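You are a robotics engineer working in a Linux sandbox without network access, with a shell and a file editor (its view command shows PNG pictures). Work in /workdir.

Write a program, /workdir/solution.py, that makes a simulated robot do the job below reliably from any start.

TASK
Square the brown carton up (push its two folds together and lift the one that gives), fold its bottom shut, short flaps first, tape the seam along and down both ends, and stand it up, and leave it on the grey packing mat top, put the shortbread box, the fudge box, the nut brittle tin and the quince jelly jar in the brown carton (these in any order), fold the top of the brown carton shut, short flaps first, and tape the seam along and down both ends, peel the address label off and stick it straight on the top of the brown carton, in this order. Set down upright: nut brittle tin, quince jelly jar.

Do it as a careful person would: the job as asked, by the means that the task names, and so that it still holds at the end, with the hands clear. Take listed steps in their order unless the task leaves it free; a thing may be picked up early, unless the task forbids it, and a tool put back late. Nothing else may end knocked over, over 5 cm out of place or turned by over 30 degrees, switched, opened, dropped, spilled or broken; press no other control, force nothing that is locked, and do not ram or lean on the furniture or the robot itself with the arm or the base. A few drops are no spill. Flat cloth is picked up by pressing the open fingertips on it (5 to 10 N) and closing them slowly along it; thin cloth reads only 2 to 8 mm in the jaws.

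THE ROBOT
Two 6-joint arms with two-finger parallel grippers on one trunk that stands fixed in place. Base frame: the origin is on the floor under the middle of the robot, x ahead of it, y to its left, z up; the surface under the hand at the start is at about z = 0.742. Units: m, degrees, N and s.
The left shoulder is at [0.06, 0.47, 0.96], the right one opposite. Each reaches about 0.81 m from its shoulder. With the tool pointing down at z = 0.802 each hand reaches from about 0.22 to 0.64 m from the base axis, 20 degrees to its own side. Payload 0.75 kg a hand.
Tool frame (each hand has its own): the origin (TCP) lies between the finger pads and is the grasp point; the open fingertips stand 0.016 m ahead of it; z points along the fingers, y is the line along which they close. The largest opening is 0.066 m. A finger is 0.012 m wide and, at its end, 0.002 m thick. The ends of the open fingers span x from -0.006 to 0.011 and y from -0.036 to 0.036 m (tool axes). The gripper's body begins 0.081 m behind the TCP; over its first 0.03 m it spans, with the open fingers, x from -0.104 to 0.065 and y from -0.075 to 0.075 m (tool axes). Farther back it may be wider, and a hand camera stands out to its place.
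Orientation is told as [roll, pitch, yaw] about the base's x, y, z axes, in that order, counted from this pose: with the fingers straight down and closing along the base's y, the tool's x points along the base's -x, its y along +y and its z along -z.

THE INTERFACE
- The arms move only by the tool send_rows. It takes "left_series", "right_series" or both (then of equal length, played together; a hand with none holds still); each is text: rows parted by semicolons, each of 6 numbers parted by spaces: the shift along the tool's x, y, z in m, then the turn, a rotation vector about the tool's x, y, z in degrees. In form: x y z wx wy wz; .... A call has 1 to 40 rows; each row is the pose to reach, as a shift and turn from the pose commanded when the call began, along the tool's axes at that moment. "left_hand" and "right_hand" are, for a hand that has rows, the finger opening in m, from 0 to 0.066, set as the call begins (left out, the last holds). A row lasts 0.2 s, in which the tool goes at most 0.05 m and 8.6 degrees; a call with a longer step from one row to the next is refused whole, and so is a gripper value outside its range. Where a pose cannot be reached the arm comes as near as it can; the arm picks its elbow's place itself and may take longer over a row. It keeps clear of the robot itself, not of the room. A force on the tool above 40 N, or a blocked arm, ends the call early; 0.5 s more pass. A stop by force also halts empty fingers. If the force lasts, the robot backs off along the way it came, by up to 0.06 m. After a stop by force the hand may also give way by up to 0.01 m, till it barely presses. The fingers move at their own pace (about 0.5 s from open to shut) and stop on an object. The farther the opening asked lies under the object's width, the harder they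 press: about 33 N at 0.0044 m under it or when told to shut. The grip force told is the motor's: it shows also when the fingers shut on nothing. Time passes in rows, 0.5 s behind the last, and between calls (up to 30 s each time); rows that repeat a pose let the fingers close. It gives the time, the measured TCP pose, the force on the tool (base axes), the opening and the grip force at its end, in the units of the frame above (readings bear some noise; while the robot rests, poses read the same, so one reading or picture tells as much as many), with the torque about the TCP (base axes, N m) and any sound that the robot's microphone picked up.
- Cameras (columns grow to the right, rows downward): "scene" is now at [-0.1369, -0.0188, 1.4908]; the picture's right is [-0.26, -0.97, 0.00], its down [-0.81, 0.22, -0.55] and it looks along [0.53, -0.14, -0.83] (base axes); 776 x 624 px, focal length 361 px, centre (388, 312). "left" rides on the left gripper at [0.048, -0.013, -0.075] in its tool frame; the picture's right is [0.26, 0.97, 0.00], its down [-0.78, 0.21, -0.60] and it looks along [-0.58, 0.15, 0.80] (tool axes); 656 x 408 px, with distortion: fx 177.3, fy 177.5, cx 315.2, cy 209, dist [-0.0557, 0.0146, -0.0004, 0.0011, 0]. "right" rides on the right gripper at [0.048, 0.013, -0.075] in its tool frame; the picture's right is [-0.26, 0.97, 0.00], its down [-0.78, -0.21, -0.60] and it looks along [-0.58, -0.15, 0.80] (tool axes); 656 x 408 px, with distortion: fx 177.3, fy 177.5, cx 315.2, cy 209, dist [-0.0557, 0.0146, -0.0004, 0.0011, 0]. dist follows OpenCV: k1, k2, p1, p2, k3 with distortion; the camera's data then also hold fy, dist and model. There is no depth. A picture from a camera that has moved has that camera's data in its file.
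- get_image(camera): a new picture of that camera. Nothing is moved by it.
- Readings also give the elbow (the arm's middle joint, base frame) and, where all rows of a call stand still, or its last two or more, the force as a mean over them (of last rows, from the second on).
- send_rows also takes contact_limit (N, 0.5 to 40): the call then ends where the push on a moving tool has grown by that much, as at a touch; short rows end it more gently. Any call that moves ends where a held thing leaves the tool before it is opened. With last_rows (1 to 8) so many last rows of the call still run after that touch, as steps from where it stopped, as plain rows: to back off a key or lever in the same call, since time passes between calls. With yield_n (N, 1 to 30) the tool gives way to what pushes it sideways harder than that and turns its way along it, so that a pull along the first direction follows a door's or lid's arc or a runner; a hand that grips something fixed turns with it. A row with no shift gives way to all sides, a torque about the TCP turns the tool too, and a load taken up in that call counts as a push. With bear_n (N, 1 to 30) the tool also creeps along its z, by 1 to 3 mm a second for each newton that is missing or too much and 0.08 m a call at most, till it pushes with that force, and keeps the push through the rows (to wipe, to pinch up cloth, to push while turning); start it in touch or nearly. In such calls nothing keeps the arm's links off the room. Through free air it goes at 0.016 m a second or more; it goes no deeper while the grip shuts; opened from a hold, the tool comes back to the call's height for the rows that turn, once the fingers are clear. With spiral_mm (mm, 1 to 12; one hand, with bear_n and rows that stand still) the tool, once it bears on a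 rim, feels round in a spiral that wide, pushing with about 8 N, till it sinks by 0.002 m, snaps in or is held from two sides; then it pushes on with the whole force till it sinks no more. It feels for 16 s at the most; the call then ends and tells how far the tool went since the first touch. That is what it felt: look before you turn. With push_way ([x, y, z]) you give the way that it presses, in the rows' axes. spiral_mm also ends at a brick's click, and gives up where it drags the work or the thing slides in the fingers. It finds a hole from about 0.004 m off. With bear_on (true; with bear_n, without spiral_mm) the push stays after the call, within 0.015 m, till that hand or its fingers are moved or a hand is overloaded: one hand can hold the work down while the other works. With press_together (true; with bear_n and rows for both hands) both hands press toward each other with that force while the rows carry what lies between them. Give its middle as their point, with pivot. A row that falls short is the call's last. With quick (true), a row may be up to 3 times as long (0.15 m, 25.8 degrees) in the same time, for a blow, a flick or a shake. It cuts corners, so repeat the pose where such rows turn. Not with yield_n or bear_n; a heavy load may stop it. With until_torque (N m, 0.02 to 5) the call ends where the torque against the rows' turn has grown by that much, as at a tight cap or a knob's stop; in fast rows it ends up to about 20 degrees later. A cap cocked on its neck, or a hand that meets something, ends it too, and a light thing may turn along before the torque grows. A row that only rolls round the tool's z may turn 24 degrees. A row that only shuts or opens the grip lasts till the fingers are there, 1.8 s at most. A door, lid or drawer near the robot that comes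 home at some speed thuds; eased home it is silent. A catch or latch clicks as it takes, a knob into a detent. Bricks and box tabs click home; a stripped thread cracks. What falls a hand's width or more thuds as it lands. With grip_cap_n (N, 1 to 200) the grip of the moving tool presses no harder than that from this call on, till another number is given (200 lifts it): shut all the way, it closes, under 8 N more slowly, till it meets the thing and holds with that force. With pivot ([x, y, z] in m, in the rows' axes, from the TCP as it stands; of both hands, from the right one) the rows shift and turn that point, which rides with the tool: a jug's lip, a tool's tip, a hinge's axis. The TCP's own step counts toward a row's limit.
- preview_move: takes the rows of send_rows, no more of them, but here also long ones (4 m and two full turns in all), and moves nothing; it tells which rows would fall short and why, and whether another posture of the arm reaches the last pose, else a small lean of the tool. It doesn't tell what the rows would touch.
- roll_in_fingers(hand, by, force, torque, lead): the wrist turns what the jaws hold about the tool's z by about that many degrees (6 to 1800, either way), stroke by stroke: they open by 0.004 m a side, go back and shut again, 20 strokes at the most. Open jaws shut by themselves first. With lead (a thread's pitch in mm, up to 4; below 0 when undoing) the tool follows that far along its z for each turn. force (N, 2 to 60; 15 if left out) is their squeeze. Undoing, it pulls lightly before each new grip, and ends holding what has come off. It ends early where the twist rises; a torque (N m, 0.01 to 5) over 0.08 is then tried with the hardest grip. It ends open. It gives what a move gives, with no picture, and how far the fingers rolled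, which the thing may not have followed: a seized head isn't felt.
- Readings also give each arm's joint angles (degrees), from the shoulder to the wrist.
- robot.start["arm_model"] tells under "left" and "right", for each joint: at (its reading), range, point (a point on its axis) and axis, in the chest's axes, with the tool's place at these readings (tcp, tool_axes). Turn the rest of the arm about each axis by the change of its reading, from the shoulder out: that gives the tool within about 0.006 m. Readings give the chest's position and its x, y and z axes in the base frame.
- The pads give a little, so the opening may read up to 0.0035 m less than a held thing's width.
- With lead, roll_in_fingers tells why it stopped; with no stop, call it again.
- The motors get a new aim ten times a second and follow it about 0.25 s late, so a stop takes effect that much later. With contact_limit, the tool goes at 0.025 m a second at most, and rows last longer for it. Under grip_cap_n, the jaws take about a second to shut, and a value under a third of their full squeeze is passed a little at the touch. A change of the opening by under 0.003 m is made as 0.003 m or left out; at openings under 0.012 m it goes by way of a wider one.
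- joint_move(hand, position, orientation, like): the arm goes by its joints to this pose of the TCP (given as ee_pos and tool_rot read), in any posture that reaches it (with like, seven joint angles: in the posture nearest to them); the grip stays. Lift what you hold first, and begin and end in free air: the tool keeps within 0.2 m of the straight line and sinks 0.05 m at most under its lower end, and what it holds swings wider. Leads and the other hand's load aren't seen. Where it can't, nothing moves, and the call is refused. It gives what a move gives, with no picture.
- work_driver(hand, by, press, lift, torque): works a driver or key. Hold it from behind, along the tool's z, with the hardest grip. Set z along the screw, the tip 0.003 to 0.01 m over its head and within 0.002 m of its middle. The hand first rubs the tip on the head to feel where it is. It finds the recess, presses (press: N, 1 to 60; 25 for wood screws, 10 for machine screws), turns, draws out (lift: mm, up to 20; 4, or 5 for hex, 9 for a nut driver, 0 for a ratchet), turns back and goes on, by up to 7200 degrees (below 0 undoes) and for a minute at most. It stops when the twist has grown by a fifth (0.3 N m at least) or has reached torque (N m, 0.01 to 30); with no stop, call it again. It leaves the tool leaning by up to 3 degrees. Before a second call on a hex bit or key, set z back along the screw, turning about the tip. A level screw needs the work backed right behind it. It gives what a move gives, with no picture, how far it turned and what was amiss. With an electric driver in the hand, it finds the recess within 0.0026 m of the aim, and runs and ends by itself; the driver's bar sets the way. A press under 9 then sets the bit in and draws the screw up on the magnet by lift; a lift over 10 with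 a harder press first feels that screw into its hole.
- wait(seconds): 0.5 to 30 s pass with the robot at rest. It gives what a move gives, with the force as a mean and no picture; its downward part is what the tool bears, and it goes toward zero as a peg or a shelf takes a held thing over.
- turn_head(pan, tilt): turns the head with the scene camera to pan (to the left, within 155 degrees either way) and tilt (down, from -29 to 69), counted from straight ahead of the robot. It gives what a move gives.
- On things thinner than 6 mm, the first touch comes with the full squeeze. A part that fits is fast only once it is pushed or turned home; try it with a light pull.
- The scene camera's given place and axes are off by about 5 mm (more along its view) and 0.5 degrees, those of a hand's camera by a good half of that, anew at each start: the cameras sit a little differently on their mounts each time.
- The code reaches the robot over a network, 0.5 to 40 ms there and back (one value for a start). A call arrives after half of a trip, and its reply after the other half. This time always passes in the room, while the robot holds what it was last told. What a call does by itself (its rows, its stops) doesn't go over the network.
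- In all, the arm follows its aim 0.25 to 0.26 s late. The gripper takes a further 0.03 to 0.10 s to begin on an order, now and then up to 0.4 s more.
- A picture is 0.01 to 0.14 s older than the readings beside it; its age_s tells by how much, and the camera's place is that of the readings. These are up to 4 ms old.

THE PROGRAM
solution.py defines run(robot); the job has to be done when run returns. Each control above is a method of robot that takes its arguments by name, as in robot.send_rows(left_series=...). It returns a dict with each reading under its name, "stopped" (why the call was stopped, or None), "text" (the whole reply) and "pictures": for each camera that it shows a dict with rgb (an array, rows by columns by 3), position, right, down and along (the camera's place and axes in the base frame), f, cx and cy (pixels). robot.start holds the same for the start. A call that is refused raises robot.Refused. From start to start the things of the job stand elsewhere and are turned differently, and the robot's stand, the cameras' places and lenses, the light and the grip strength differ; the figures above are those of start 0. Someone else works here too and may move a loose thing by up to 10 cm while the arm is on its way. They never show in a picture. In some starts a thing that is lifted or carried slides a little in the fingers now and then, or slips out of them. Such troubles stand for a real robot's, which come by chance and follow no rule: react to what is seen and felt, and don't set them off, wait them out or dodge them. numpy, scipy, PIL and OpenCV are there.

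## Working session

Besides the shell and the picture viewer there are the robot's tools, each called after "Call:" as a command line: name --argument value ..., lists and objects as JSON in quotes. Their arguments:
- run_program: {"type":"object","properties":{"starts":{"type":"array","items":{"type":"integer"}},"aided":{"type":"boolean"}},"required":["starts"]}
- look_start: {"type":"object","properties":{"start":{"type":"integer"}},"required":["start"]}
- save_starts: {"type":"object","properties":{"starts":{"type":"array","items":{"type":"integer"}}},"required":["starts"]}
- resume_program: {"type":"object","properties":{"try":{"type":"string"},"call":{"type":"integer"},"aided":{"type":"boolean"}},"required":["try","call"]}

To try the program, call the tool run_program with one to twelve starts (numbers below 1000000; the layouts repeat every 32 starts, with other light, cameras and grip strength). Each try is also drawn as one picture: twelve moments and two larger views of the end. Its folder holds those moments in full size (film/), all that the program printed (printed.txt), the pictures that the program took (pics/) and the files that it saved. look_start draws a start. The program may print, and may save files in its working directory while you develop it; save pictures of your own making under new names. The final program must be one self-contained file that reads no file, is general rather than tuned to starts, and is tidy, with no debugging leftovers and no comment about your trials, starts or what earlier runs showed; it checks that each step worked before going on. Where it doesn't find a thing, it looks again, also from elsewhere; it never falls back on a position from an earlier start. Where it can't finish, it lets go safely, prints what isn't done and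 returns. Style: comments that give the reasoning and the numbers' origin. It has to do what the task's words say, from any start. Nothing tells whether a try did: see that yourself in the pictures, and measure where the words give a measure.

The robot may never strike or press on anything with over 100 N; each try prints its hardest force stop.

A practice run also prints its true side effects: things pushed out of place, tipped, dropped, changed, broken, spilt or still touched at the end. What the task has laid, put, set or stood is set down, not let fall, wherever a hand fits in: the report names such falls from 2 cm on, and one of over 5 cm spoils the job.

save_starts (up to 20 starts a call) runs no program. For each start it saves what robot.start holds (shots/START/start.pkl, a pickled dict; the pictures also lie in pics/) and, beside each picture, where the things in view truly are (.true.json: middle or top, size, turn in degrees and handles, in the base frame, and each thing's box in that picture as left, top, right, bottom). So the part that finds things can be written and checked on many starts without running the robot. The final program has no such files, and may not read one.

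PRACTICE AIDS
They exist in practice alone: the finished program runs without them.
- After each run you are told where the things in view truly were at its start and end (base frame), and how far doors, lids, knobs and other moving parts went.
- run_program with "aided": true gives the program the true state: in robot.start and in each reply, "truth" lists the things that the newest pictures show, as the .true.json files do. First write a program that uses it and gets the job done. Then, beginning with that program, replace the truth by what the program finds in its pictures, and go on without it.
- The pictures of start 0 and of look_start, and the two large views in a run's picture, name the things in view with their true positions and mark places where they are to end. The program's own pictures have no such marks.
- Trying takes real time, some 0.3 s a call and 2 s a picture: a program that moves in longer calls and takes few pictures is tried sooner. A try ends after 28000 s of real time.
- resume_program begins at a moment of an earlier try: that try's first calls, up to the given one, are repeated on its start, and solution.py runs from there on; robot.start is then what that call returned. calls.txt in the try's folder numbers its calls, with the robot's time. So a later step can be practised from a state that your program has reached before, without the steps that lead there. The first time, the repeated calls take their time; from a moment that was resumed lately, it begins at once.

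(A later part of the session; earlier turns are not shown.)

```bash
cd /workdir && cat dev/carton.py dev/dbg.py dev/dbgrun.py
```

```text
# ---------------------------------------------------------------- the carton

LONG, SHORT, FLAP, BOARD, SLOT = 0.22, 0.15, 0.075, 0.004, 0.002
HINGE = (0.051, 0.047)  # long and short flaps hinge this far from the walls' middle


CUBE = np.array(list(product((-1, 1), repeat=3)))


def vertices(middles, axes, halves):
    """The eight corners of each of some blocks."""
    return middles[:, None] + (CUBE * halves[:, None]) @ axes.transpose(0, 2, 1)


class Carton:
    """Where the carton is and how it is folded.

    Its x runs along a long wall and its z toward the end that is being worked on. Walls 0 to 3
    go round z, the long ones first and third; `skew` is the angle inside corner 0. Flap angles
    (0 straight, 90 shut) are listed for the +z end, then for the other end.
    """

    def __init__(self, centre, R, skew=90.0, flaps=np.zeros(8)):
        self.centre, self.R, self.skew, self.flaps = vec(*centre), R, skew, vec(*flaps)

    def but(self, **changes):
        return Carton(**{**vars(self), **changes})

    @property
    def yaw(self):
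        return heading(self.R[:, 0])

    @property
    def upright(self):
        return self.R[2, 2] > 0.9

    def corner(self, i):
        along, across = ((-1, -1), (1, -1), (1, 1), (-1, 1))[i % 4]
        return self.centre + self.R @ (along * LONG * EX + across * SHORT * flat(self.skew)) / 2

    def wall(self, i):
        """Middle of the wall's inner face, its direction and its outward normal."""
        a, b = self.corner(i), self.corner(i + 1)
        return (a + b) / 2, unit(b - a), np.cross(unit(b - a), self.R[:, 2])

    def flap(self, i, angle=None):
        """Middle of the hinge, the way from there to the free edge, and the outer face's normal."""
        middle, _, out = self.wall(i)
        end = self.R[:, 2] * (1 if i < 4 else -1)
        angle = self.flaps[i] if angle is None else angle
        return (middle + end * HINGE[i % 2] + out * BOARD / 2,
                end * cos(angle) - out * sin(angle), out * cos(angle) + end * sin(angle))

    def boards(self):
        """Middles, axes and half sizes of the four walls and the eight flaps."""
        along = np.array([EX, flat(self.skew), -EX, -flat(self.skew)] * 3)
        out = along[:, [1, 0, 2]] * (1, -1, 0)
        end = np.repeat([EZ, EZ, -EZ], 4, axis=0)
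        angle = np.radians(np.r_[np.zeros(4), self.flaps])[:, None]
        way, normal = end * np.cos(angle) - out * np.sin(angle), out * np.cos(angle) + end * np.sin(angle)
        length, hinge = np.tile((LONG, SHORT), 6), np.tile(HINGE, 6)
        middles = (out * BOARD - np.roll(along * length[:, None], -1, axis=0)) / 2
        middles[4:] += (end * hinge[:, None] + way * FLAP / 2)[4:]
        halves = np.column_stack([length / 2, hinge, np.full(12, BOARD / 2)])
        halves[4:, 0] -= SLOT
        halves[4:, 1] = FLAP / 2
        return self.centre + middles @ self.R.T, self.R @ np.stack([along, way, normal], axis=2), halves

    def lowest(self):
        return vertices(*self.boards())[..., 2].min()

    def grounded(self):
        return self.but(centre=self.centre + (MAT - self.lowest()) * EZ)

    def folded(self, angle, *which):
        return self.but(flaps=[angle if i in which else now for i, now in enumerate(self.flaps)])

    def moved(self, x, y, yaw):
        """The carton elsewhere; a half turn makes no odds to it, so it turns the short way."""
        return self.but(centre=(x, y, self.centre[2]), R=rz(wrap(yaw - self.yaw, 180)) @ self.R)

    def from_other_end(self):
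        """The same carton, with its z toward the other end."""
        return Carton(self.centre, self.R @ rx(180), 180 - self.skew, self.flaps[[6, 5, 4, 7, 2, 1, 0, 3]])

    def is_near(self, other, distance, angle):
        return np.linalg.norm(self.centre - other.centre) < distance and np.linalg.norm(turn_between(self.R, other.R)) < angle

    def lid(self):
        """The middle of the shut end's outside, and the way along its seam toward the robot."""
        return self.centre + (HINGE[0] + BOARD / 2) * EZ, self.R[:, 0] * -np.sign(self.R[0, 0])

    def side_of(self, flaps, hand):
        """Which of these flaps faces this hand's side."""
        return max(flaps, key=lambda i: self.wall(i)[2] @ (EY if hand == "left" else -EY))

    def __call__(self, points):
        """The carton as an obstacle."""
        return np.min([outside(*(np.abs((points - middle) @ axes) - half).T)
                       for middle, axes, half in zip(*self.boards())], axis=0)


def lying(x, y, yaw, skew):
    """The carton on a long wall, x along `yaw` and its z to the right of that."""
    return Carton((x, y, MAT + BOARD + SHORT * sin(skew) / 2), rz(yaw) @ rx(90), skew)


def on_end(x, y, yaw, skew=90.0, legs=FLAP):
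    """The carton with its z up, standing on its lower flaps' edges or (legs=0) on a shut end."""
    return Carton((x, y, MAT + max(legs, BOARD / 2) + HINGE[0]), rz(yaw), skew, [0] * 4 + [0 if legs else 90] * 4)


import time, pickle, os, glob, json, traceback
np.set_printoptions(precision=4, suppress=True, linewidth=200)
_log = open('log.txt', 'w', buffering=1)
def log(*a): print(*[(np.round(x, 4) if isinstance(x, (np.ndarray, float)) else x) for x in a], file=_log)
def why(hand, poses, obstacles, q):
    poses = [p[:2] for p in poses]
    poses = poses[:1] + [pose for a, b in zip(poses, poses[1:]) for pose in between(a, b, steps_between(a, b, 0.05, 12))]; L = []
    for k, pose in enumerate(poses):
        n = solve_joints(hand, *pose, q)
        m = np.minimum(n - JOINT_LOW, JOINT_HIGH - n); L += [(m.min(), 'q%d' % (m.argmin() + 1), k), (35 - np.abs(n - q).max(), 'step', k), (abs(n[4]) - 4 if n[4] * q[4] > 0 else -2.5, 'singular', k)]; q = n
        for j, o in enumerate((table, *obstacles)):
            d = o(outline(*pose)); L += [(1000 * d.min(), 'obst%d pt%s' % (j, GRIPPER[d.argmin()].round(2)), k), (1000 * (o((pose[0] - pose[1][:, 2] * 0.2)[None])[0] - 0.06), 'wrist obst%d' % j, k)]
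    L += [(1000 * finger_room(poses, 0.06, [o]), 'finger ' + o.name, 0) for o in obstacles if isinstance(o, Thing)]
    v = min(L); return '<- %s at %d/%d' % (v[1], v[2], len(poses))
QUIET = {'transfer'}; TRUTH = {'n': 0}; FAKE = bool(os.environ.get('FAKE')); PLANNING = [0]; OFFSET = [0]; SPY = []; T0 = time.time()
def call_no(): return OFFSET[0] + SPY[0].n
def ints(v): return '[' + ' '.join('%.0f' % (x + 1e-3) for x in np.ravel(v)) + ']'
def brief(c): return 'c%s yaw%.0f zt%.0f sk%.0f f%s' % (ints(1000 * c.centre), c.yaw, math.degrees(math.acos(np.clip(c.R[2, 2], -1, 1))), c.skew, ints(c.flaps))
def off(b): return np.r_[b.mat[:2] - true_mat()[:2], 0]
def keep(kind, b, view, *data):
    os.makedirs('views', exist_ok=True)
    pickle.dump(dict(kind=kind, png=cv2.imencode('.png', np.uint8(view.rgb[:, :, ::-1]))[1], free=np.packbits(view.free > 0), pose=view.pose, focal=view.focal, middle=view.middle,
                     mat=b.mat, off=off(b), data=freeze(data), truth={k: v for k, v in TRUTH.items() if k == 'n' or v['n'] == TRUTH['n']}, carton=freeze(b.carton)),
                open('views/%04d_%s.pkl' % (call_no(), kind), 'wb'))
def true_thing(k):
    x = TRUTH.get({'tape gun': 'red tape gun'}.get(k, k))
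    if k == 'label feeder': x = TRUTH.get('address label'); return x and Feeder(k, *(vec(*x['centre']) + .026 * flat(x['yaw'] + 90))[:2], x['yaw'] + 90)
    if k == 'tape gun': return x and Gun(k, *(vec(*x['centre']) + rz(x['yaw']) @ vec(.0375, .009, 0))[:2], x['yaw'])
    return x and Thing(k, *x['centre'][:2], x['yaw'])
def terr(b, t):
    x = true_thing(t.name); return 'err%s' % ints(np.r_[1000 * (t.foot - x.foot - off(b))[:2], 0 if len(t.yaws()) == 1 else wrap(t.yaw - x.yaw, 180)]) if x else ''
def note(*a):
    k = a[0]
    if k == 'choose':
        if a[2] not in QUIET and not PLANNING[0]: log(a[1][0], a[2], 'room %.0f' % a[3][0], a[3][1] and [x for x in a[3][1] if not isinstance(x, Thing)], None if a[3][2] is None else ints(a[3][2]), why(a[1], a[4](*a[3][1]), a[5], a[3][2]) if a[3][2] is not None and a[3][0] < 3 else '')
    elif k == 'calibration': log('mat', a[2], 'scene', a[3], 'kept', len(a[5]), 'of', len(a[1][3]), *['\n%s %s' % (h, a[4][h].round(3)) for h in HANDS])
    elif k == 'glide': print(a[1][2], end=' ', file=_log)
    elif k == 'jump':
        if a[2] > 1 or a[4] < 0.01: log('jump', a[1], a[2], '%.3f %.3f' % a[3:])
    elif k in ('shot', 'adjust'): pass
    elif k == 'place': log('PLACE', 'room %.0f' % a[4][0], a[4][1] and 'nr %d %s' % (a[3].index(a[4][1]), brief(a[4][1])))
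    elif k == 'carton':
        b, view, guesses, c, shown = a[1:]; t = true_box() if len(TRUTH) > 1 else None; e = ''
        if t: t = like(t, c); e = 'err%s f%s' % (ints(np.r_[1000 * (c.centre - t.centre - off(b)), turn_between(t.R, c.R) @ t.R[2], c.skew - t.skew]), ints((c.flaps - t.flaps)[:4]))
        log('#%d SEE' % call_no(), brief(c), 'shown %.2f' % shown, e); keep(k, b, view, guesses, c, shown, t)
    elif k in ('thing', 'recheck'):
        b, view, t, score = a[1:]; log('#%d' % call_no(), k, t.name, ints(np.r_[1000 * t.foot[:2], t.yaw]), 'score %.2f' % score, terr(b, t)); keep(k + '_' + t.name[:3], b, view, t, score)
    elif k == 'hold':
        b, view, hold, match = a[1:]; HOLD[:] = hold, match, true_hold(b, hold); keep(k, b, view, *HOLD)
    elif k == 'station':
        b, c, hold, st = a[1:]; top, seam = c.lid(); o = []
        for h in HOLD[0], HOLD[2]:
            if h:
                g = placed(b.pose('right'), relative(h, (np.zeros(3), np.eye(3)))); r = g[0] + g[1] @ ROLLER - top
                o += [ints([1000 * r @ seam, 1000 * r @ np.cross(seam, EZ), 1000 * r[2], math.degrees(math.atan2(-g[1][2, 0], -g[1][:, 0] @ seam)), math.degrees(g[1][2, 2])])]
        log('#%d st' % call_no(), ints(vec(*st) * (1000, 1000, 1, 1, 1)), *o, 'm%.2f' % HOLD[1], 'F' + ints(b.force('right')), ' '.join(HEARD)); HEARD.clear()
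    else: log(*a)
HOLD = [None, 0, None]; HEARD = []
def true_hold(b, hold):
    g = TRUTH.get('red tape gun')
    if not g or g['n'] != TRUTH['n']: return None
    prior = placed(b.pose('right'), relative(hold, (np.zeros(3), np.eye(3)))); c, h = vec(*g['centre']) + off(b), vec(*g['handles'][0]) + off(b)
    def res(w):
        R = turn(w) @ prior[1]
        return np.r_[1000 * (R @ vec(0.0938, 0.0169, 0) - (c - h)), wrap(heading(R[:, 0]) - g['yaw']) * math.hypot(*R[:2, 0]), math.degrees(math.acos(np.clip(R[2, 2], -1, 1))) - g['tilt'], 0.05 * w]
    R = turn(least_squares(res, np.zeros(3)).x) @ prior[1]
    return relative((c + R @ vec(0.0375, 0.009, 0), R), b.pose('right'))
class Spy:
    def __init__(s, r): s.r = r; s.start = r.start; s.Refused = r.Refused; s.n = 0; s.note(r.start); SPY.append(s)
    def note(s, rep):
        t = rep.get('truth') or []
        if isinstance(t, dict): t = t['things']
        for x in t: TRUTH[x['name']] = dict(x, n=s.n)
        TRUTH['n'] = s.n
    def __getattr__(s, name):
        def f(**k):
            rep = getattr(s.r, name)(**k); s.n += 1; s.note(rep)
            if rep.get('stopped'): log('STOP', call_no(), rep['stopped'][:110])
            for l in rep['text'].split('\n'):
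                if l.startswith('heard: ') and ('rip' in l or 'snap' in l): HEARD.append(l[7:])
                elif l and l != 'taken' and 'joints allow' not in l and 'stops so far' not in l and not l.startswith(('stopped in', 'time_s', 'left_', 'right_', 'chest', 'head pan')): log('TEXT', call_no(), l[:160])
            return rep
        return f
def snap(b, name, *cams):
    for cam in () if FAKE or b.mat is None else cams: keep(name + '_' + cam, b, look(b, cam))
    if HEARD: log('heard', *HEARD); HEARD.clear()
SIDES = ('front', 'right', 'back', 'left'); LAST = [None]
def true_box(T=None):
    """carton frame: x A->B, y front->back, z toward the BOTTOM end"""
    T = T or TRUTH; n = T['n']; pts = []; skew = LAST[0].skew if LAST[0] else 2.0; flaps = LAST[0].flaps.copy() if LAST[0] else np.zeros(8)
    fresh = {k: x for k, x in T.items() if k != 'n' and x['n'] == n}
    for i, s in enumerate(SIDES):
        x = fresh.get('brown carton %s wall' % s)
        if x: skew = 180 - x['now'] if s == 'back' else x['now']
    m = Carton((0, 0, 0), np.eye(3), skew)
    for i, s in enumerate(SIDES):
        x = fresh.get('brown carton %s wall' % s if i else 'brown carton')
        if x: pts.append((m.wall(i)[0] + 0.002 * m.wall(i)[2], x['centre']))
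        for j, e in ((i, 'bottom'), (i + 4, 'top')):
            x = fresh.get('brown carton %s %s flap' % (s, e))
            if x:
                flaps[j] = x['now']; h, d, _ = m.flap(j, x['now']); pts += [(h, x['pivot']), (h + d * 0.0375, x['centre']), (h + m.wall(i)[1] * (0.1 if j > 3 else -0.1), vec(*x['pivot']) + 0.1 * vec(*x['axis']))]
    if len(pts) < 3: return LAST[0]
    a, c = (np.array(v, float) for v in zip(*pts)); R = Rotation.align_vectors(c - c.mean(0), a - a.mean(0))[0].as_matrix()
    LAST[0] = Carton(c.mean(0) - R @ a.mean(0), R, skew, flaps); return LAST[0]
def flipped(c):
    return Carton(c.centre, c.R @ rx(180), 180 - c.skew, c.flaps[[6, 5, 4, 7, 2, 1, 0, 3]])
def half_turned(c):
    return Carton(c.centre, c.R @ rz(180), c.skew, c.flaps[[2, 3, 0, 1, 6, 7, 4, 5]])
def like(c, prior):
    return max((c, flipped(c), half_turned(c), half_turned(flipped(c))), key=lambda k: np.trace(k.R.T @ prior.R))
def show(b, tag='', thing=None):
    if FAKE: return
    o = []; c = true_box() if len(TRUTH) > 1 else None
    if c and not thing: o.append(brief(like(c, b.carton)))
    x = TRUTH.get(getattr(thing, 'name', thing))
    if x and x['n'] == TRUTH['n']: o.append('%s y%.0f t%s' % (ints(1000 * vec(*x['centre'])), x['yaw'], x.get('tilt')))
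    log('#%d' % call_no(), tag, *o, '|', *['%s e%s F%s w%.0f' % (h[0], ints(b.lag(h) * 1000), ints(b.force(h)), 1000 * b.opening(h)) for h in HANDS if np.linalg.norm(b.goal(h)[0] - PARK[h][0]) > 0.02])
def start_no():
    return int(os.environ.get('FAKE') or os.getcwd().split('start')[-1].split('_')[0])
_static = {}
def static():
    if not _static: _static.update({t['name']: t for f in sorted(glob.glob('/workdir/shots/%d/pics/*.true.json' % (start_no() % 32))) for t in json.load(open(f))['things']})
    return _static
def true_mat(): return vec(*static()['grey packing mat top']['top'])
def freeze(v):
    if isinstance(v, (Carton, Thing, Arm)): return ('@', type(v).__name__, dict(vars(v)))
    if isinstance(v, dict): return {k: freeze(x) for k, x in v.items()}
    if isinstance(v, (list, tuple)): return type(v)(freeze(x) for x in v)
    return v
def thaw(v):
    if isinstance(v, tuple) and len(v) == 3 and isinstance(v[0], str) and v[0] == '@': o = object.__new__(globals()[v[1]]); vars(o).update(v[2]); return o
    if isinstance(v, dict): return {k: thaw(x) for k, x in v.items()}
    if isinstance(v, (list, tuple)): return type(v)(thaw(x) for x in v)
    return v
def peer(b):
    """dev: look at the far wall with a hand"""
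    if FAKE: return
    top, t = b.carton.lid(); point = top - 0.114 * t - 0.03 * EZ
    for hand in ('right', 'left'):
        def look_at_it(side, rise, far, az, tilt, roll):
            R = aim(heading(point - SHOULDER[hand]) + az, tilt, roll)
            return [put(point + far * (flat(heading(-t) + side) * cos(rise) + EZ * sin(rise)), R, CAMERA_AT[hand])]
        def sees(o):
            p, R = look_at_it(*o)[0]; d = unit(R.T @ (point - p) - CAMERA_AT[hand]); return d @ CAMERA_ALONG[hand] > cos(35) and d[0] < -0.6 and p[2] > 0.86
        try: plan = b.choose(hand, look_at_it, filter(sees, product((0, 25, -25, 50, -50), (45, 55), (0.19, 0.23), (0, 45, -45, 90, -90), (10, 30, 50), range(-150, 180, 30))), [b.carton], enough=8, least=3)
        except Stuck: continue
        b.begin(hand, plan); b.grip(hand, 0.066); snap(b, 'far', hand); park(b, hand); return


_best_place = best_place
def best_place(b, options, *planners):
    def quiet(planner):
        def f(trial):
            PLANNING[0] += 1
            try: return planner(trial)
            finally: PLANNING[0] -= 1
        return f
    t = time.time(); r = _best_place(b, options, *[quiet(p) for p in planners])
    if time.time() - t > 10: log('slow planning %.0f' % (time.time() - t))
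    return r
if FAKE:
    def calibrate(b): b.mat = vec(*true_mat()[:2], 0); park(b, *HANDS)
    def see_carton(b, *others):
        if not b.gun_home:
            i = static()['brown carton inside']; b.carton = lying(*(vec(*i['top']) + rz(i['yaw']) @ vec(0.075, 0.045, 0))[:2], i['yaw'], 2); log(brief(b.carton))
        return b.carton
    def see_things(b, *names):
        for k in names:
            if k not in b.things: b.things[k] = true_thing(k)
    def recheck(b, hand, thing): return thing
    def see_hold(b, hold): return hold
def mark(b, k):
    b.wait(0.5); log('=== MARK', k, STAGES[k][0] if k < len(STAGES) else 'end', 'call', call_no(), 't %.0f' % b.now['time_s'], 'real %.0f' % (time.time() - T0))
    pickle.dump(dict(t=b.now['time_s'], p=b.now['left_ee_pos'] + b.now['right_ee_pos'], n=call_no(), k=k, last=freeze(LAST[0]), body=freeze({n: v for n, v in vars(b).items() if n not in ('robot', 'now')})), open('mark_%d.pkl' % k, 'wb'))
def run(robot):
    b = Body(Spy(robot)); first = 0
    if b.now['time_s'] > 0.5 or os.environ.get('MARK'):
        def cost(f):
            m = pickle.load(open(f, 'rb'))
            return abs(m['t'] - b.now['time_s']) / 3 + 200 * np.abs(vec(*m['p']) - vec(*b.now['left_ee_pos'], *b.now['right_ee_pos'])).max() if 'body' in m else 1e9
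        f = os.environ.get('MARK') or min(sorted(glob.glob('/workdir/runs/*_start%d/mark_*.pkl' % start_no()))[::-1], key=cost); m = pickle.load(open(f, 'rb'))
        vars(b).update(thaw(m['body'])); OFFSET[0] = m['n']; LAST[0] = thaw(m['last']); first = m['k']; log('resumed', f, cost(f))
        if FAKE:
            for h in HANDS: robot.cmd[h] = b.arm[h].command; robot.q[h] = b.arm[h].q
            b.wait(1)
    for k in range(first, min(UNTIL, len(STAGES))):
        try:
            if not work_at(b, *STAGES[k]): log('GAVE UP'); return
        except Exception: log('CRASH', traceback.format_exc()); raise
        mark(b, k + 1)
```

```bash
cd /workdir && cat dev/see.py dev/find.py
```

```text
# ---------------------------------------------------------------- pictures

def blur(image, sigma):
    return cv2.GaussianBlur(image, (0, 0), sigma)


def sample(image, pixels):
    """Values between the pixels; 0 beyond the picture."""
    where = np.float32(pixels).reshape(-1, 1, 2)
    parts = [cv2.remap(image, where[i:i + 30000], None, cv2.INTER_LINEAR) for i in range(0, len(where), 30000)]
    return np.concatenate(parts).reshape(pixels.shape[:-1] + image.shape[2:])


def climb(score, start, steps, finest):
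    """Pattern search for the highest score; the steps halve down to `finest` of their first size."""
    best, at, size = score(start), vec(*start), 1.0
    while size >= finest:
        before = best
        for step in np.diag(steps)[np.nonzero(steps)] * size:
            for way in (step, -step):
                tried = best
                while (value := score(at + way)) > best:
                    best, at = value, at + way
                if best > tried:
                    break
        if best == before:
            size /= 2
    return best, at


class View:
    """A picture freed of its lens's distortion, with its camera's pose."""

    def __init__(self, picture):
        self.focal, self.middle = vec(picture["f"], picture.get("fy", picture["f"])), vec(picture["cx"], picture["cy"]) - 0.5
        axes = np.column_stack([picture["right"], picture["down"], picture["along"]])
        self.pose = self.told = vec(*picture["position"]), Rotation.from_matrix(axes).as_matrix()
        rgb = picture["rgb"]
        if picture.get("dist") is not None:
            rgb = cv2.undistort(rgb, np.vstack([np.column_stack([np.diag(self.focal), self.middle]), EZ]), vec(*picture["dist"]))
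        self.rgb = np.float32(rgb)
        self.free = np.ones(rgb.shape[:2], np.float32)  # 0 where the robot is in the way

    def project(self, points, pose=None):
        p, R = pose or self.pose
        local = (points - p) @ R
        return self.middle + self.focal * local[..., :2] / np.maximum(local[..., 2:], 0.005)

    def onto(self, pixels, height):
        """Where the rays of these pixels meet a level plane."""
        rays = np.insert((pixels - self.middle) / self.focal, 2, 1.0, axis=-1) @ self.pose[1].T
        return self.pose[0] + rays * (height - self.pose[0][2]) / np.minimum(rays[..., 2:], -0.01)

    def normals(self, points, along, pose=None):
        """Pixels of points on lines, and the lines' right-hand normals in the picture."""
        pixels = self.project(points, pose)
        run = self.project(points + 0.001 * along, pose) - pixels
        return pixels, run[..., ::-1] * (-1, 1) / (np.linalg.norm(run, axis=-1, keepdims=True) + 1e-9)

    def hide(self, solids, margin):
        """Mark what lies behind these convex solids."""
        covered = np.zeros(self.free.shape, np.uint8)
        for points in solids:
            cv2.fillConvexPoly(covered, cv2.convexHull(np.int32(self.project(points).clip(-9999, 9999))), 1)
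        self.free[cv2.dilate(covered, np.ones((2 * margin + 1,) * 2, np.uint8)) > 0] = 0


class Stencil:
    """Evidence for a thing (-1 to 1 for each pixel) in a window around `point`, at twice the picture's size."""

    def __init__(self, view, evidence, point, radius):
        self.view = view
        half = int(radius * view.focal[0] / np.linalg.norm(point - view.pose[0]) * 2)
        self.origin = view.project(point) - half / 2
        grid = np.float32(self.origin + np.dstack(np.meshgrid(np.arange(2 * half), np.arange(2 * half))) / 2)
        self.evidence = cv2.remap(np.float32(evidence * view.free), grid, None, cv2.INTER_LINEAR)

    def mask(self, solids):
        mask = np.zeros(self.evidence.shape, np.uint8)
        for points in solids:
            hull = cv2.convexHull(np.float32((self.view.project(points) - self.origin) * 2))
            cv2.fillConvexPoly(mask, np.int32(hull * 16), 1, cv2.LINE_8, 4)
        return mask

    def cover(self, solids):
        """The evidence inside the outline of these convex solids, in pixels."""
        mask = self.mask(solids)
        return cv2.mean(self.evidence, mask)[0] * cv2.countNonZero(mask) / 4


def finger_solids(pose, opening):
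    """Both fingers as wedges, cut off ahead of the hand's camera, and grown by 2 mm."""
    wedge = np.array([(x, y, z) for z, xs, ys in ((0.018, (-0.008, 0.013), (-0.002, 0.006)), (-0.06, (-0.026, 0.048), (-0.002, 0.034)))
                      for x in xs for y in ys]) + (0, opening / 2, 0)
    return [pose[0] + (wedge * (1, side, 1)) @ pose[1].T for side in (1, -1)]


def arm_solids(hand, pose, q, opening):
    """Fingers, rail, camera with bracket, wrist and forearm, each roughly convex."""
    elbow, wrist = links(hand, q)[:2]
    root, parts = pose[0] - 0.11 * pose[1][:, 2], outline(*pose)
    rail = np.vstack([parts[:28], pose[0] + CUBE * (0.03, 0.065, 0.01) @ pose[1].T - 0.068 * pose[1][:, 2]])
    return (finger_solids(pose, opening) + [rail, np.vstack([parts[28:], parts[28:] - 0.03 * pose[1][:, 2]])]
            + [np.vstack([a + 0.035 * CUBE, b + 0.03 * CUBE]) for a, b in ((wrist, root), (wrist, elbow))])


# ---------------------------------------------------------------- the mat as a yardstick
# The joints read up to 3 degrees off, which puts a fingertip 2 cm from where it is read. But these
# errors stay the same for a whole job, so pictures of the mat's edges from a few postures give them away.

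MAT_HALF = vec(0.15, 0.21)


def mat_edges(x, y, yaw):
    """Points along the mat's edges, anticlockwise, and the edges' directions."""
    corners = np.array([(-1, -1), (1, -1), (1, 1), (-1, 1), (-1, -1)]) * MAT_HALF
    points = np.vstack([np.linspace(a, b, 32)[1:-1] for a, b in zip(corners, corners[1:])])
    along = np.repeat([EX, EY, -EX, -EY], 30, axis=0)
    return vec(x, y, MAT) + np.insert(points, 2, 0.0, axis=1) @ rz(yaw).T, along @ rz(yaw).T


def warmth(view, sigma):
    """Log of red over blue: wood and card are 0.75 warmer than the mat in any light."""
    smooth = np.log(blur(view.rgb, sigma) + 8)
    return smooth[..., 0] - smooth[..., 2]


def edge_score(view, warm, pixels, normals):
    rise = sample(warm, pixels + 3 * normals) - sample(warm, pixels - 3 * normals)
    return (rise.clip(-0.1, 0.5) * sample(view.free, pixels + 3 * normals) * sample(view.free, pixels - 3 * normals)).sum(axis=-1)


def trace_mat(view, edges, pose, reach):
    """Which edge points are seen, and the pixel and normal of each, within `reach` of where they are expected."""
    pixels, normals = view.normals(*edges, pose)
    offsets = np.arange(-reach - 2, reach + 2.1, 0.5)
    line = pixels[:, None] + offsets[:, None] * normals[:, None]
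    level, warm, free = (sample(image, line) for image in (blur(view.rgb[..., 0] - view.rgb[..., 2], 0.7), warmth(view, 0.7), view.free))
    rise = (level[:, 6:-2] - level[:, 2:-6]) * (warm[:, 8:] - warm[:, :-8] > 0.25) * (free[:, 8:] * free[:, :-8] > 0.99)
    peak = (rise * np.exp(-(offsets[4:-4] / reach) ** 2 / 2)).argmax(axis=1).clip(1, rise.shape[1] - 2)
    before, top, after = (rise[np.arange(len(peak)), peak + i] for i in (-1, 0, 1))
    seen = (before > 0) & (after > 0) & (top >= before) & (top > after)
    offset = offsets[4 + peak] + 0.25 * (after - before) / np.maximum(2 * top - before - after, 1e-6)
    return np.nonzero(seen)[0], (pixels + offset[:, None] * normals)[seen], normals[seen]


def misfit(view, points, pose, trace):
    return ((view.project(points[trace[0]], pose) - trace[1]) * trace[2]).sum(axis=1)


def register(view, edges):
    """Trace the mat's edges in a view whose pose may be off by 8 degrees; None if they are not clear."""
    warm = warmth(view, 2.5)
    turns = [vec(0, 0, 0, *w) for w in product(range(-8, 9, 2), range(-8, 9, 2), range(-6, 7, 3))]
    by = max(turns, key=lambda by: edge_score(view, warm, *view.normals(*edges, nudged(view.pose, by))) - 0.2 * np.linalg.norm(by))
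    for reach in (9, 6, 4, 3):
        trace = trace_mat(view, edges, nudged(view.pose, by), reach)
        if len(trace[0]) < 25:
            return None
        fit = least_squares(lambda by: np.r_[misfit(view, edges[0], nudged(view.pose, by), trace), by[:3] / 0.02, by[3:] / 6],
                            by, loss="cauchy", f_scale=reach / 6, x_scale=[0.003] * 3 + [1] * 3)
        by = fit.x
    good = np.abs(fit.fun[:-6]) < 0.7
    plausible = np.linalg.norm(by[:3]) < 0.04 and np.linalg.norm(by[3:]) < 10
    return [part[good] for part in trace] if plausible and good.sum() >= 25 else None


def find_mat(view):
    """The mat's middle and turn, from a search over all of the table that both arms reach."""
    warm = warmth(view, 2.0)
    shifts = np.array([(x, y, 0) for x in np.arange(0.3, 0.66, 0.008) for y in np.arange(-0.45, 0.2, 0.008)])
    found = []
    for yaw in (-8, -4, 0, 4, 8):
        points, along = mat_edges(0, 0, yaw)
        scores = edge_score(view, warm, *view.normals(points + shifts[:, None], along))
        found.append((scores.max(), *shifts[scores.argmax(), :2], yaw))
    return climb(lambda at: edge_score(view, warm, *view.normals(*mat_edges(*at))), max(found)[1:], (0.004, 0.004, 2), 0.1)[1]


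def adjust(mat, scene, shots):
    """Fit the mat's place, the scene camera's error and each arm's errors to all traces at once.

    `scene` is (view, trace) and `shots` lists (hand, joints, view, trace). Each arm has its nine
    errors and six for its camera's mount. The spreads are those given for this robot.
    """
    arm_spread = [1.5] * 6 + [0.003] * 3 + [0.003] * 3 + [0.3] * 3
    spread = vec(0.05, 0.05, 5, 0.005, 0.005, 0.008, 0.5, 0.5, 0.5, *arm_spread, *arm_spread)
    arms = {hand: Arm(hand) for hand in HANDS}

    def misfits(x):
        points, errors = mat_edges(*mat + x[:3])[0], dict(zip(HANDS, x[9:].reshape(2, 15)))
        for hand in HANDS:
            arms[hand].error = errors[hand][:9]
        return [misfit(scene[0], points, nudged(scene[0].told, x[3:9]), scene[1])] + [
            misfit(view, points, nudged(arms[hand].truly(view.told, q), errors[hand][9:]), trace) for hand, q, view, trace in shots]

    while True:
        # Neighbouring edge points err alike, so they count as good to 0.6 pixels though they scatter by 0.15.
        x = spread * least_squares(lambda u: np.r_[np.concatenate(misfits(u * spread)) / 0.6, u], np.zeros(len(spread)), method="lm").x
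        errors = [np.sqrt(np.mean(part ** 2)) for part in misfits(x)[1:]]
        note("adjust", np.round(errors, 2))
        if not shots or max(errors) < 0.6:
            return mat + x[:3], x[3:9], dict(zip(HANDS, x[9:].reshape(2, 15))), shots
        shots = [shot for shot, error in zip(shots, errors) if error < max(errors)]


CAMERA_AT = {"left": vec(0.048, -0.013, -0.075), "right": vec(0.048, 0.013, -0.075)}
CAMERA_ALONG = {"left": vec(-0.58, 0.15, 0.80), "right": vec(-0.58, -0.15, 0.80)}


def in_view(hand, pose, point):
    """Whether a point is well inside the hand camera's picture, and beyond the fingers."""
    way = unit(pose[1].T @ (point - pose[0]) - CAMERA_AT[hand])
    return way @ CAMERA_ALONG[hand] > cos(38) and way[0] > -0.45


HEAD = {"pan": -5, "tilt": 50}
PARK = {"left": (vec(0.28, 0.40, 1.08), aim(-15, 10)), "right": (vec(0.28, -0.48, 1.08), aim(0, 10))}


def look(b, camera="scene", pan=None):
    """A new view, its pose corrected and the robot marked in it. With `pan` the head looks aside for it."""
    if pan is not None:
        b.robot.turn_head(**{**HEAD, "pan": pan})
    view = View(b.picture(camera))
    if pan is not None:
        b.robot.turn_head(**HEAD)
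    view.pose = nudged(view.told if camera == "scene" else b.arm[camera].truly(view.told, b.joints(camera)), b.mount[camera])
    for hand in HANDS:
        solids = arm_solids(hand, b.pose(hand), b.joints(hand), b.opening(hand))
        view.hide(solids[:2] if hand == camera else solids, 3)
    return view


def sighting_poses(hand, mat, count):
    """Postures as unlike each other as can be, high over the table, from which the hand sees the mat."""
    def surroundings(points):
        return np.minimum(points[:, 2] - 0.88, mat[0] + 0.2 - points[:, 0])

    found = []
    for x, y, turned, tilt, roll in product((0.28, 0.46), (-0.15, 0.05, 0.25), (-60, -20, 20, 60), (10, 35, 65), range(-160, 200, 40)):
        p = vec(x, mat[1] + y, 0.98)
        R = aim(heading(p - SHOULDER[hand]) + turned, tilt, roll)
        if in_view(hand, (p, R), vec(*mat[:2], MAT)):
            q = rate_route(hand, [(p, R)], [surroundings], least=10)[1]
            found += [] if q is None else [q]
    found, chosen = np.array(found), [0]
    while len(chosen) < count:
        chosen.append(cdist(np.exp(1j * np.radians(found)).view(float) * np.repeat((3, 3, 3, 1, 1.5, 1), 2),
                            np.exp(1j * np.radians(found[chosen])).view(float) * np.repeat((3, 3, 3, 1, 1.5, 1), 2)).min(axis=1).argmax())
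    return list(found[chosen])


def calibrate(b):
    """Find the mat, then learn from its edges how far off the cameras and the joints' readings are."""
    b.robot.turn_head(**HEAD)
    park(b, *HANDS)
    for pan in (None, -20, 10):
        scene = look(b, pan=pan)
        mat = find_mat(scene)
        if traced := register(scene, mat_edges(*mat)):
            break
    else:
        raise Stuck("the packing mat is not to be seen")
    shots = []
    for hand in HANDS:
        postures = sighting_poses(hand, mat, 18)
        # The carton hides much of the mat, so some pictures are of no use; seven good ones are plenty.
        while postures and sum(shot[0] == hand for shot in shots) < 7:
            q = postures.pop(np.argmin([np.abs(q - b.arm[hand].q).max() for q in postures[:max(1, len(postures) - 10)]]))
            if b.by_joints(hand, q):
                b.wait(0.5)
                view = look(b, hand)
                trace = register(view, mat_edges(*mat))
                shots += [(hand, b.joints(hand), view, trace)] if trace else []
                note('shot', hand, q.round(), trace and len(trace[0]))
        park(b, hand)
    b.mat, b.mount["scene"], errors, kept = adjust(mat, (scene, traced), shots)
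    note('calibration', (mat, scene, traced, shots), b.mat, b.mount['scene'], errors, kept)
    for hand in HANDS:
        if sum(shot[0] == hand for shot in kept) < 4:
            raise Stuck("the %s hand's camera does not make out the mat" % hand)
        b.arm[hand].error, b.mount[hand] = errors[hand][:9], errors[hand][9:]
    b.take_over(HANDS)


# ---------------------------------------------------------------- finding things

# A block's twelve edges: the two axes whose faces meet there, the signs of these faces, the edge's own axis.
BLOCK_EDGES = np.array([(a, b, sa, sb, 3 - a - b) for a, b in ((0, 1), (0, 2), (1, 2)) for sa in (1, -1) for sb in (1, -1)])


def seen_edges(blocks, eye, ridges=False):
    """Points on the blocks' unhidden outlines, and the piece of edge that each stands for."""
    middles, axes, halves = blocks
    local = np.einsum("bi,bij->bj", eye - middles, axes)
    a, b, sa, sb, c = BLOCK_EDGES.T
    first, second = local[:, a] * sa > halves[:, a], local[:, b] * sb > halves[:, b]
    block, edge = np.nonzero((first | second if ridges else first ^ second) & (halves[:, c] > BOARD))
    arms = (axes * halves[:, None]).transpose(0, 2, 1)
    run = arms[block, c[edge]]
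    points = middles[block] + arms[block, a[edge]] * sa[edge, None] + arms[block, b[edge]] * sb[edge, None]
    points = (points[:, None] + np.linspace(-0.9, 0.9, 10)[:, None] * run[:, None]).reshape(-1, 3)
    rays = (points - eye) @ axes
    near, far = ((sign * np.sign(rays) * (halves[:, None] - 0.0002) - local[:, None]) / (rays + 1e-12) for sign in (-1, 1))
    seen = ~(near.max(axis=2) < np.minimum(far.min(axis=2), 1)).any(axis=0)
    return points[seen], np.repeat(run / 5, 10, axis=0)[seen]


class Edges:
    """Where the picture's colour steps, and in which direction: as a doubled angle, so that either sign counts."""

    def __init__(self, view):
        self.view = view
        r, g, b = np.moveaxis(np.log(blur(view.rgb, 0.6) + 20), 2, 0)
        # Card and wood differ more in hue than in brightness, and hue is grainier.
        dy, dx = np.gradient(np.array([g, blur(2.5 * (r - g), 0.7), blur(1.5 * (b - g), 0.7)]), axis=(1, 2))
        size = np.sqrt((dx ** 2 + dy ** 2).sum(axis=0))
        field = np.dstack([(dx ** 2 - dy ** 2).sum(axis=0), (2 * dx * dy).sum(axis=0)]) / ((size + 1e-6) * (size + 0.1))[..., None]
        # Taking off the local mean leaves nothing of the wood's grain.
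        self.fine, self.coarse = ((blur(field, sigma) - blur(field, 5)) * view.free[..., None] for sigma in (0.5, 1.8))

    def along(self, points, pieces, coarse=False):
        """The length (pixels) of these pieces of edge, weighted by how clearly each shows."""
        pixels = self.view.project(points)
        u, v = np.moveaxis(self.view.project(points + pieces) - pixels, -1, 0)
        field = sample(self.coarse if coarse else self.fine, pixels)
        return ((field[..., 0] * (v * v - u * u) - 2 * field[..., 1] * u * v) / (np.hypot(u, v) + 1e-6)).sum(axis=-1)

    def length(self, points, pieces):
        """The length (pixels) of as much of these pieces as is in view."""
        pixels = self.view.project(points)
        return np.linalg.norm(self.view.project(points + pieces) - pixels, axis=1) @ sample(self.view.free, pixels).clip(0.3)


def card_evidence(view, mat):
    """1 where something warm covers the mat, -1 on all that is grey or cool, 0 on what may be wood."""
    on_mat = np.zeros(view.free.shape, np.uint8)
    cv2.fillConvexPoly(on_mat, cv2.convexHull(np.int32(view.project(mat_edges(*mat)[0]).round())), 1)
    on_mat = cv2.erode(on_mat, np.ones((3, 3), np.uint8)) > 0
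    warm = warmth(view, 0.7)
    evidence = ((warm - np.percentile(warm[on_mat & (view.free > 0)], 6) - 0.35) / 0.15).clip(-1, 1)
    return np.where(on_mat, evidence, np.minimum(evidence, 0))


def find_carton(view, mat, guesses, reach=0.12, turns=range(-30, 31, 6)):
    """From guesses at how the carton stands and is folded: the best fit, and the share of its edges that show."""
    edges, eye = Edges(view), view.pose[0]
    stencil = Stencil(view, card_evidence(view, mat), guesses[0].centre, 0.4)

    def score(carton, guess, coarse=True):
        # A flap seen edge on shows little of its angle, so it costs a little to stray from the guess.
        blocks = carton.boards()
        return (edges.along(*seen_edges(blocks, eye), coarse) * (2.2 if coarse else 1) + 0.06 * stencil.cover(vertices(*blocks))
                - 0.3 * np.abs(carton.flaps - guess.flaps).sum())

    def varied(carton, by):
        return carton.but(centre=carton.centre + (*by[:2], 0), R=rz(by[2]) @ carton.R, skew=abs(carton.skew + by[3]),
                          flaps=carton.flaps + (*by[4:], 0, 0, 0, 0)).grounded()

    def refined(carton, guess, steps, finest, coarse=True):
        return varied(carton, climb(lambda by: score(varied(carton, by), guess, coarse), np.zeros(8), steps, finest)[1])

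    grid = np.arange(-reach, reach + 0.001, 0.007)
    shifts = np.array([(x, y, 0) for x in grid for y in grid if math.hypot(x, y) <= reach])
    fits = []
    for guess in guesses:
        peaks = []
        for turned in turns:
            points, pieces = seen_edges(varied(guess, vec(0, 0, turned, 0, 0, 0, 0, 0)).boards(), eye)
            scores = edges.along(points[::2] + shifts[:, None], pieces[::2], True)
            for _ in range(3):
                best = shifts[scores.argmax()]
                peaks.append(varied(guess, vec(*best[:2], turned, 0, 0, 0, 0, 0)))
                scores[np.linalg.norm(shifts - best, axis=1) < 0.02] = -np.inf
        for carton in [guess] + sorted(peaks, key=lambda peak: -score(peak, guess))[:2]:
            carton = refined(carton, guess, (0.004, 0.004, 2, 4, 0, 0, 0, 0), 0.5)
            for i in range(4 * guess.upright):
                carton = max((carton.folded(carton.flaps[i] + by, i) for by in range(-48, 49, 6)), key=lambda option: score(option, guess))
            fits.append((refined(carton, guess, (0.004, 0.004, 2, 4, *[5 * guess.upright] * 4), 0.5), guess))
    carton, guess = max(fits, key=lambda fit: score(*fit) - 150 * np.linalg.norm(fit[0].centre - fit[1].centre))
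    carton = refined(carton, guess, (0.002, 0.002, 1, 2, *[3 * guess.upright] * 4), 0.2, False)
    outlines = seen_edges(carton.boards(), eye)
    return carton, edges.along(*outlines) / edges.length(*outlines)


def circle(pose, radius, count=36):
    """Points round a circle in a frame's x-y plane, and the piece of edge that each stands for."""
    ring = np.array([flat(angle) for angle in np.arange(count) * 360 / count])
    return pose[0] + radius * ring @ pose[1].T, 2 * math.pi * radius / count * np.cross(EZ, ring) @ pose[1].T


def tints(view, mat):
    """Redness, blueness, brightness and what parts brown (above 0) from yellow.

    They are logarithms, counted from the mat's grey so as to be free of the light and the camera.
    """
    logs = np.log(blur(view.rgb, 0.8) + 8)
    spots = vec(*mat[:2], MAT) + np.array([(x, y, 0) for x in np.linspace(-0.145, 0.145, 30) for y in np.linspace(-0.205, 0.205, 40)])
    pixels = view.project(spots)
    found = sample(logs, pixels)[sample(view.free, pixels) > 0.99]
    warm = found[:, 0] - found[:, 2]
    r, g, b = np.moveaxis(logs - np.median(found[warm < np.percentile(warm, 6) + 0.15], axis=0), 2, 0)
    return r - g, b - g, g, r - g + 0.4 * (b - g)
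```

```bash
cd /workdir && cat dev/thing.py; ./mk 7 && echo built
```

```text
# ---------------------------------------------------------------- goods, label feeder and tape gun

SIZES = {"nut brittle tin": (0.051, 0.051, 0.062), "quince jelly jar": (0.048, 0.048, 0.058),
         "fudge box": (0.075, 0.05, 0.036), "shortbread box": (0.11, 0.046, 0.04),
         "label feeder": (0.118, 0.12, 0.075), "tape gun": (0.108, 0.108, 0.058)}
GOODS = list(SIZES)[:4]

# Colours as ranges of the tints (see there), wide enough for glare and shade.
WHITE, BLUE = ((-0.1, 0.12), (-0.12, 0.1), (0.35, 9)), ((-9, 0.15), (0.1, 9), (-9, 0.2))
YELLOW, ORANGE = ((-0.1, 0.3), (-9, -0.14), (0.28, 9), (-9, -0.03)), ((0.15, 9), (-9, -0.15), (-9, 0.3))
PINK, ROSE = ((0, 0.45), (-0.1, 0.1), (0.25, 9)), ((0.25, 0.6), (-0.2, 0.1), (-9, 0.35))
MINT, GREEN = ((-9, -0.03), (-0.25, 0.05), (0.1, 9)), ((-9, -0.08), (-0.45, 0), (-9, 0.3))
DARK, RED = ((-0.08, 0.1), (-0.1, 0.08), (-9, 0.15)), ((0.45, 9), (-0.22, 0.1), (-9, 0.4))
COLOURS = dict(zip(SIZES, ((WHITE, BLUE), (YELLOW, ORANGE), (PINK, ROSE), (MINT, GREEN), (WHITE, DARK), (RED, RED))))


class Thing:
    """A box or can that stands at (x, y) on `floor`, its length along `yaw`."""

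    def __init__(self, name, x=0.0, y=0.0, yaw=0.0, floor=TABLE, lean=0.0):
        self.name, self.foot, self.yaw, self.size = name, vec(x, y, floor), yaw, vec(*SIZES[name])
        self.lean = lean  # about its length, while it is being set down
        self.round = self.size[0] == self.size[1]
        self.top = self.foot + self.size[2] * EZ

    def at(self, x, y, yaw):
        return type(self)(self.name, x, y, yaw, self.foot[2])

    def points(self, xs, ys, z):
        return self.foot + np.array(list(product(xs, ys, [z]))) @ rz(self.yaw).T

    def yaws(self):
        return [0] if self.round else range(0, 180, 15)

    def __call__(self, points):
        """The thing as an obstacle."""
        x, y, z = np.abs((points - self.foot) @ rz(self.yaw)).T
        half, above = self.size / 2, points[:, 2] - self.top[2]
        return outside(np.hypot(x, y) - half[0], above) if self.round else outside(x - half[0], y - half[1], above)

    def rim(self):
        """Points round its foot."""
        ring = np.array([flat(a) for a in range(0, 360, 15)])
        ring = ring if self.round else (ring * 1.5).clip(-1, 1)
        return self.foot + (ring * self.size / 2) @ rz(self.yaw).T

    def patches(self, eye):
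        """Points of its two colours: on its top, and on the sides that face the eye."""
        rim = self.rim()
        top = self.top + np.vstack([(rim[::2] - self.foot) * 0.8, (rim[::4] - self.foot) * 0.4])
        ahead = rim[self(rim + 0.01 * unit((eye - self.foot) * (1, 1, 0)) + 0.01 * EZ) > 0.006]
        return top, np.vstack([ahead[i::2] + share * self.size[2] * EZ for i, share in enumerate((0.25, 0.6))])

    def edges(self, eye):
        if self.round:
            return circle((self.top, np.eye(3)), self.size[0] / 2)
        return seen_edges(((self.foot + self.top)[None] / 2, rz(self.yaw)[None], self.size[None] / 2), eye, True)

    def azimuths(self, hand):
        """The ways in which the fingers may lean with the jaws across its width, the handiest first."""
        reach = heading(self.foot - SHOULDER[hand])
        return [reach + a for a in (0, 30, -30, 60, -60, 90, -90)] if self.round else [reach + wrap(self.yaw - reach, 180)]

    def grasp(self, azimuth, tilt, roll):
        """High up, so that the gripper's rail stays above the carton's walls."""
        lean = turn(self.lean * flat(self.yaw))
        height = self.size[2] - (0.008 if self.round else 0.004)
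        return self.foot + lean[:, 2] * height + abs(sin(self.lean)) * self.size[1] / 2 * EZ, lean @ aim(azimuth, tilt, roll)


LABEL, OVERHANG = vec(0.114, 0.076), 0.024


class Feeder(Thing):
    """The label lies on its top and overhangs the end from which `yaw` points."""

    def yaws(self):
        return range(0, 360, 12)

    def label(self):
        return self.top - (self.size[0] / 2 + OVERHANG - LABEL[0] / 2) * flat(self.yaw)

    def patches(self, eye):
        return (self.points((-0.078, -0.05, -0.02, 0.005, 0.026), (-0.033, 0.033), self.size[2]),
                np.vstack([self.points((-0.035, 0, 0.04), (-0.052, 0.052), self.size[2]), self.points([0.046], (-0.025, 0, 0.025), self.size[2])]))

    def edges(self, eye):
        body = self.points([0.0045], [0], 0.0365)[0]  # a thin bar stands ahead of it
        return seen_edges((np.array([body, self.label()]), np.array([rz(self.yaw)] * 2),
                           np.array([(0.107, 0.118, 0.073), (*LABEL, 0.001)]) / 2), eye)


# The gun's frame: origin in the roll's middle, x toward the roller, z along the roll's axle.
ROLL_RADIUS, HUB_RADIUS, ROLL_SIDE, AXLE = 0.054, 0.0365, 0.026, 0.029
HANDLE, HANDLE_HALF = vec(-0.1257, -0.0265, 0), vec(0.064, 0.0095, 0.017)
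ROLLER, ROLLER_RADIUS = vec(0.103, -0.058, 0), 0.0125
GUN_GRIP = vec(-0.093, -0.027, -0.003)


class Gun(Thing):
    """The tape gun lying on its side, with (x, y) under its roll's middle."""

    def yaws(self):
        return range(0, 360, 8)

    def frame(self):
        return self.foot + AXLE * EZ, rz(self.yaw)

    def __call__(self, points):
        x, y, z = ((points - self.frame()[0]) @ self.frame()[1]).T
        return np.min([super().__call__(points), outside(np.abs(x + 0.037) - 0.155, np.abs(y + 0.027) - 0.012, z - 0.02),
                       outside(np.abs(x - 0.083) - 0.035, np.abs(y + 0.045) - 0.028, z - AXLE)], axis=0)

    def patches(self, eye):
        return (self.points((-0.018, 0, 0.018), (-0.018, 0, 0.018), AXLE + ROLL_SIDE),
                self.points(np.linspace(-0.18, -0.075, 9), [HANDLE[1]], AXLE + 0.012))

    def edges(self, eye):
        p, R = self.frame()
        parts = [circle((p + ROLL_SIDE * EZ, R), radius) for radius in (HUB_RADIUS, ROLL_RADIUS)]
        parts.append(seen_edges(((p + R @ HANDLE)[None], R[None], HANDLE_HALF[None]), eye))
        return [np.vstack(part) for part in zip(*parts)]


def blank(name):
    return {"label feeder": Feeder, "tape gun": Gun}.get(name, Thing)(name)


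def refine_thing(edges, thing, reach):
    """The thing's place within `reach` (m), by its edges alone; and the share of them that shows."""
    def score(at, coarse=False):
        return edges.along(*thing.at(*at).edges(edges.view.pose[0]), coarse)

    turns = 0 if len(thing.yaws()) == 1 else 3
    grid = np.linspace(-reach, reach, 2 * math.ceil(reach / 0.003) + 1)
    shifts = np.array(list(product(grid, grid, [0])))
    starts = []
    for turned in sorted({-2 * turns, -turns, 0, turns, 2 * turns}):
        points, pieces = thing.at(*thing.foot[:2], thing.yaw + turned).edges(edges.view.pose[0])
        scores = edges.along(points + shifts[:, None], pieces, True)
        starts.append((scores.max(), *(thing.foot + shifts[scores.argmax()])[:2], thing.yaw + turned))
    value, at = climb(score, max(starts)[1:], (0.0015, 0.0015, turns / 2), 0.2)
    return thing.at(*at), value / edges.length(*thing.at(*at).edges(edges.view.pose[0]))


def find_thing(view, mat, thing, taken=()):
    """Search the table for the thing's two colours, and confirm by its edges. Gives it and a score up to 1, or None."""
    tint, edges, eye = tints(view, mat), Edges(view), view.pose[0]
    likeness = [np.float32((1 + np.min([np.minimum(t - low, high - t) for t, (low, high) in zip(tint, colour)], axis=0) / 0.06).clip(-0.5, 1) * view.free)
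                for colour in COLOURS[thing.name]]

    def colour_score(thing, shifts=np.zeros((1, 3))):
        first, second = (sample(image, view.project(points + shifts[:, None])).mean(axis=1) for image, points in zip(likeness, thing.patches(eye)))
        return (first + second + np.minimum(first, second)) / 3

    shifts = np.array(list(product(np.arange(-0.21, 0.27, 0.007), np.arange(-0.5, 0.5, 0.007), [0])))
    for solid in taken:
        shifts = shifts[solid(shifts + (*mat[:2], thing.top[2] - 0.02)) > 0.01]
    scores = np.array([colour_score(thing.at(*mat[:2], yaw), shifts) for yaw in thing.yaws()])
    found = []
    for _ in range(3):
        turned, place = np.unravel_index(scores.argmax(), scores.shape)
        scores[:, np.linalg.norm(shifts - shifts[place], axis=1) < 0.04] = -1
        option, shown = refine_thing(edges, thing.at(*(mat + shifts[place])[:2], thing.yaws()[turned]), 0.009)
        found.append((option, (colour_score(option)[0] + 2 * shown) / 2))
    return max(found, key=lambda option: option[1])


def find_hold(view, prior):
    """How the gun sits in the hand, and how well that explains the picture; the view's pose is in tool axes.

    The narrow fingers let it slip, pivot about the jaws' line and rock between them. Rays through a
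    grid of pixels are cast at a plain model: the red hub, the orange roll and the red handle.
    """
    pixels = np.dstack(np.meshgrid(np.arange(20, 480, 6.0), np.arange(4, 330, 6.0))).reshape(-1, 2)
    colour = sample(blur(view.rgb, 1.5), pixels)
    r, g, b = np.log(colour + 8).T
    lit = ((colour[:, 0] - 40) / 30).clip(0, 1)  # the black fingers tell nothing
    red = (np.minimum(r - g - 0.12, 0.8 * (r - g) - (g - b)) / 0.08).clip(-1, 1) * lit
    orange = (np.minimum(g - b - 0.3, r - g - 0.12) / 0.1).clip(-1, 1).clip(None, -red) * lit
    rays = np.insert((pixels - view.middle) / view.focal, 2, 1.0, axis=1)
    rays = rays / np.linalg.norm(rays, axis=1, keepdims=True) @ view.pose[1].T

    def hold(by):
        return GUN_GRIP + (by[0], 0, by[1]), rz(by[3]) @ aim(0, by[2], 180)

    def score(by):
        p, R = hold(by)
        eye, way = p + R @ view.pose[0], rays @ R.T

        def within(radius, bottom):
            first, last = ((z - eye[2]) / np.minimum(way[:, 2], -0.001) for z in (ROLL_SIDE, bottom))
            depth = (-way[:, :2] @ eye[:2] / (way[:, :2] ** 2).sum(axis=1)).clip(first, last)
            return ((radius - np.hypot(*(eye[:2] + depth[:, None] * way[:, :2]).T)) / 0.001 + 0.5).clip(0, 1)

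        hub, roll = within(HUB_RADIUS, ROLL_SIDE), within(ROLL_RADIUS, -ROLL_SIDE)
        near, far = ((HANDLE + sign * np.sign(way) * HANDLE_HALF - eye) / way for sign in (-1, 1))
        handle = ((far.min(axis=1) - near.max(axis=1)) / 0.004).clip(0, 1)
        # A slip across the handle looks much like a pivot but is far rarer, so it has to be plain to be believed.
        return red @ np.maximum(hub, handle * (1 - roll)) + orange @ (roll * (1 - hub)) - (by[0] / 0.002) ** 2 - (by[1] / 0.0002) ** 2

    p, R = prior
    start = vec(p[0] - GUN_GRIP[0], p[2] - GUN_GRIP[2], math.degrees(math.atan2(R[0, 2], -R[2, 2])), 0)
    start = max((start + (0, 0, pivot, rock) for pivot in (-20, -10, 0, 10, 20) for rock in (-10, 0, 10)), key=score)
    steps = vec(0.004, 0.0005, 5, 5)
    fit = minimize(lambda u: -score(start + u * steps), np.zeros(4), method="Nelder-Mead",
                   options={"initial_simplex": np.eye(5)[:, 1:], "xatol": 0.02, "fatol": 0.5})
    return hold(start + fit.x * steps), -fit.fun / (red.clip(0).sum() + orange.clip(0).sum() + 1)
built
```

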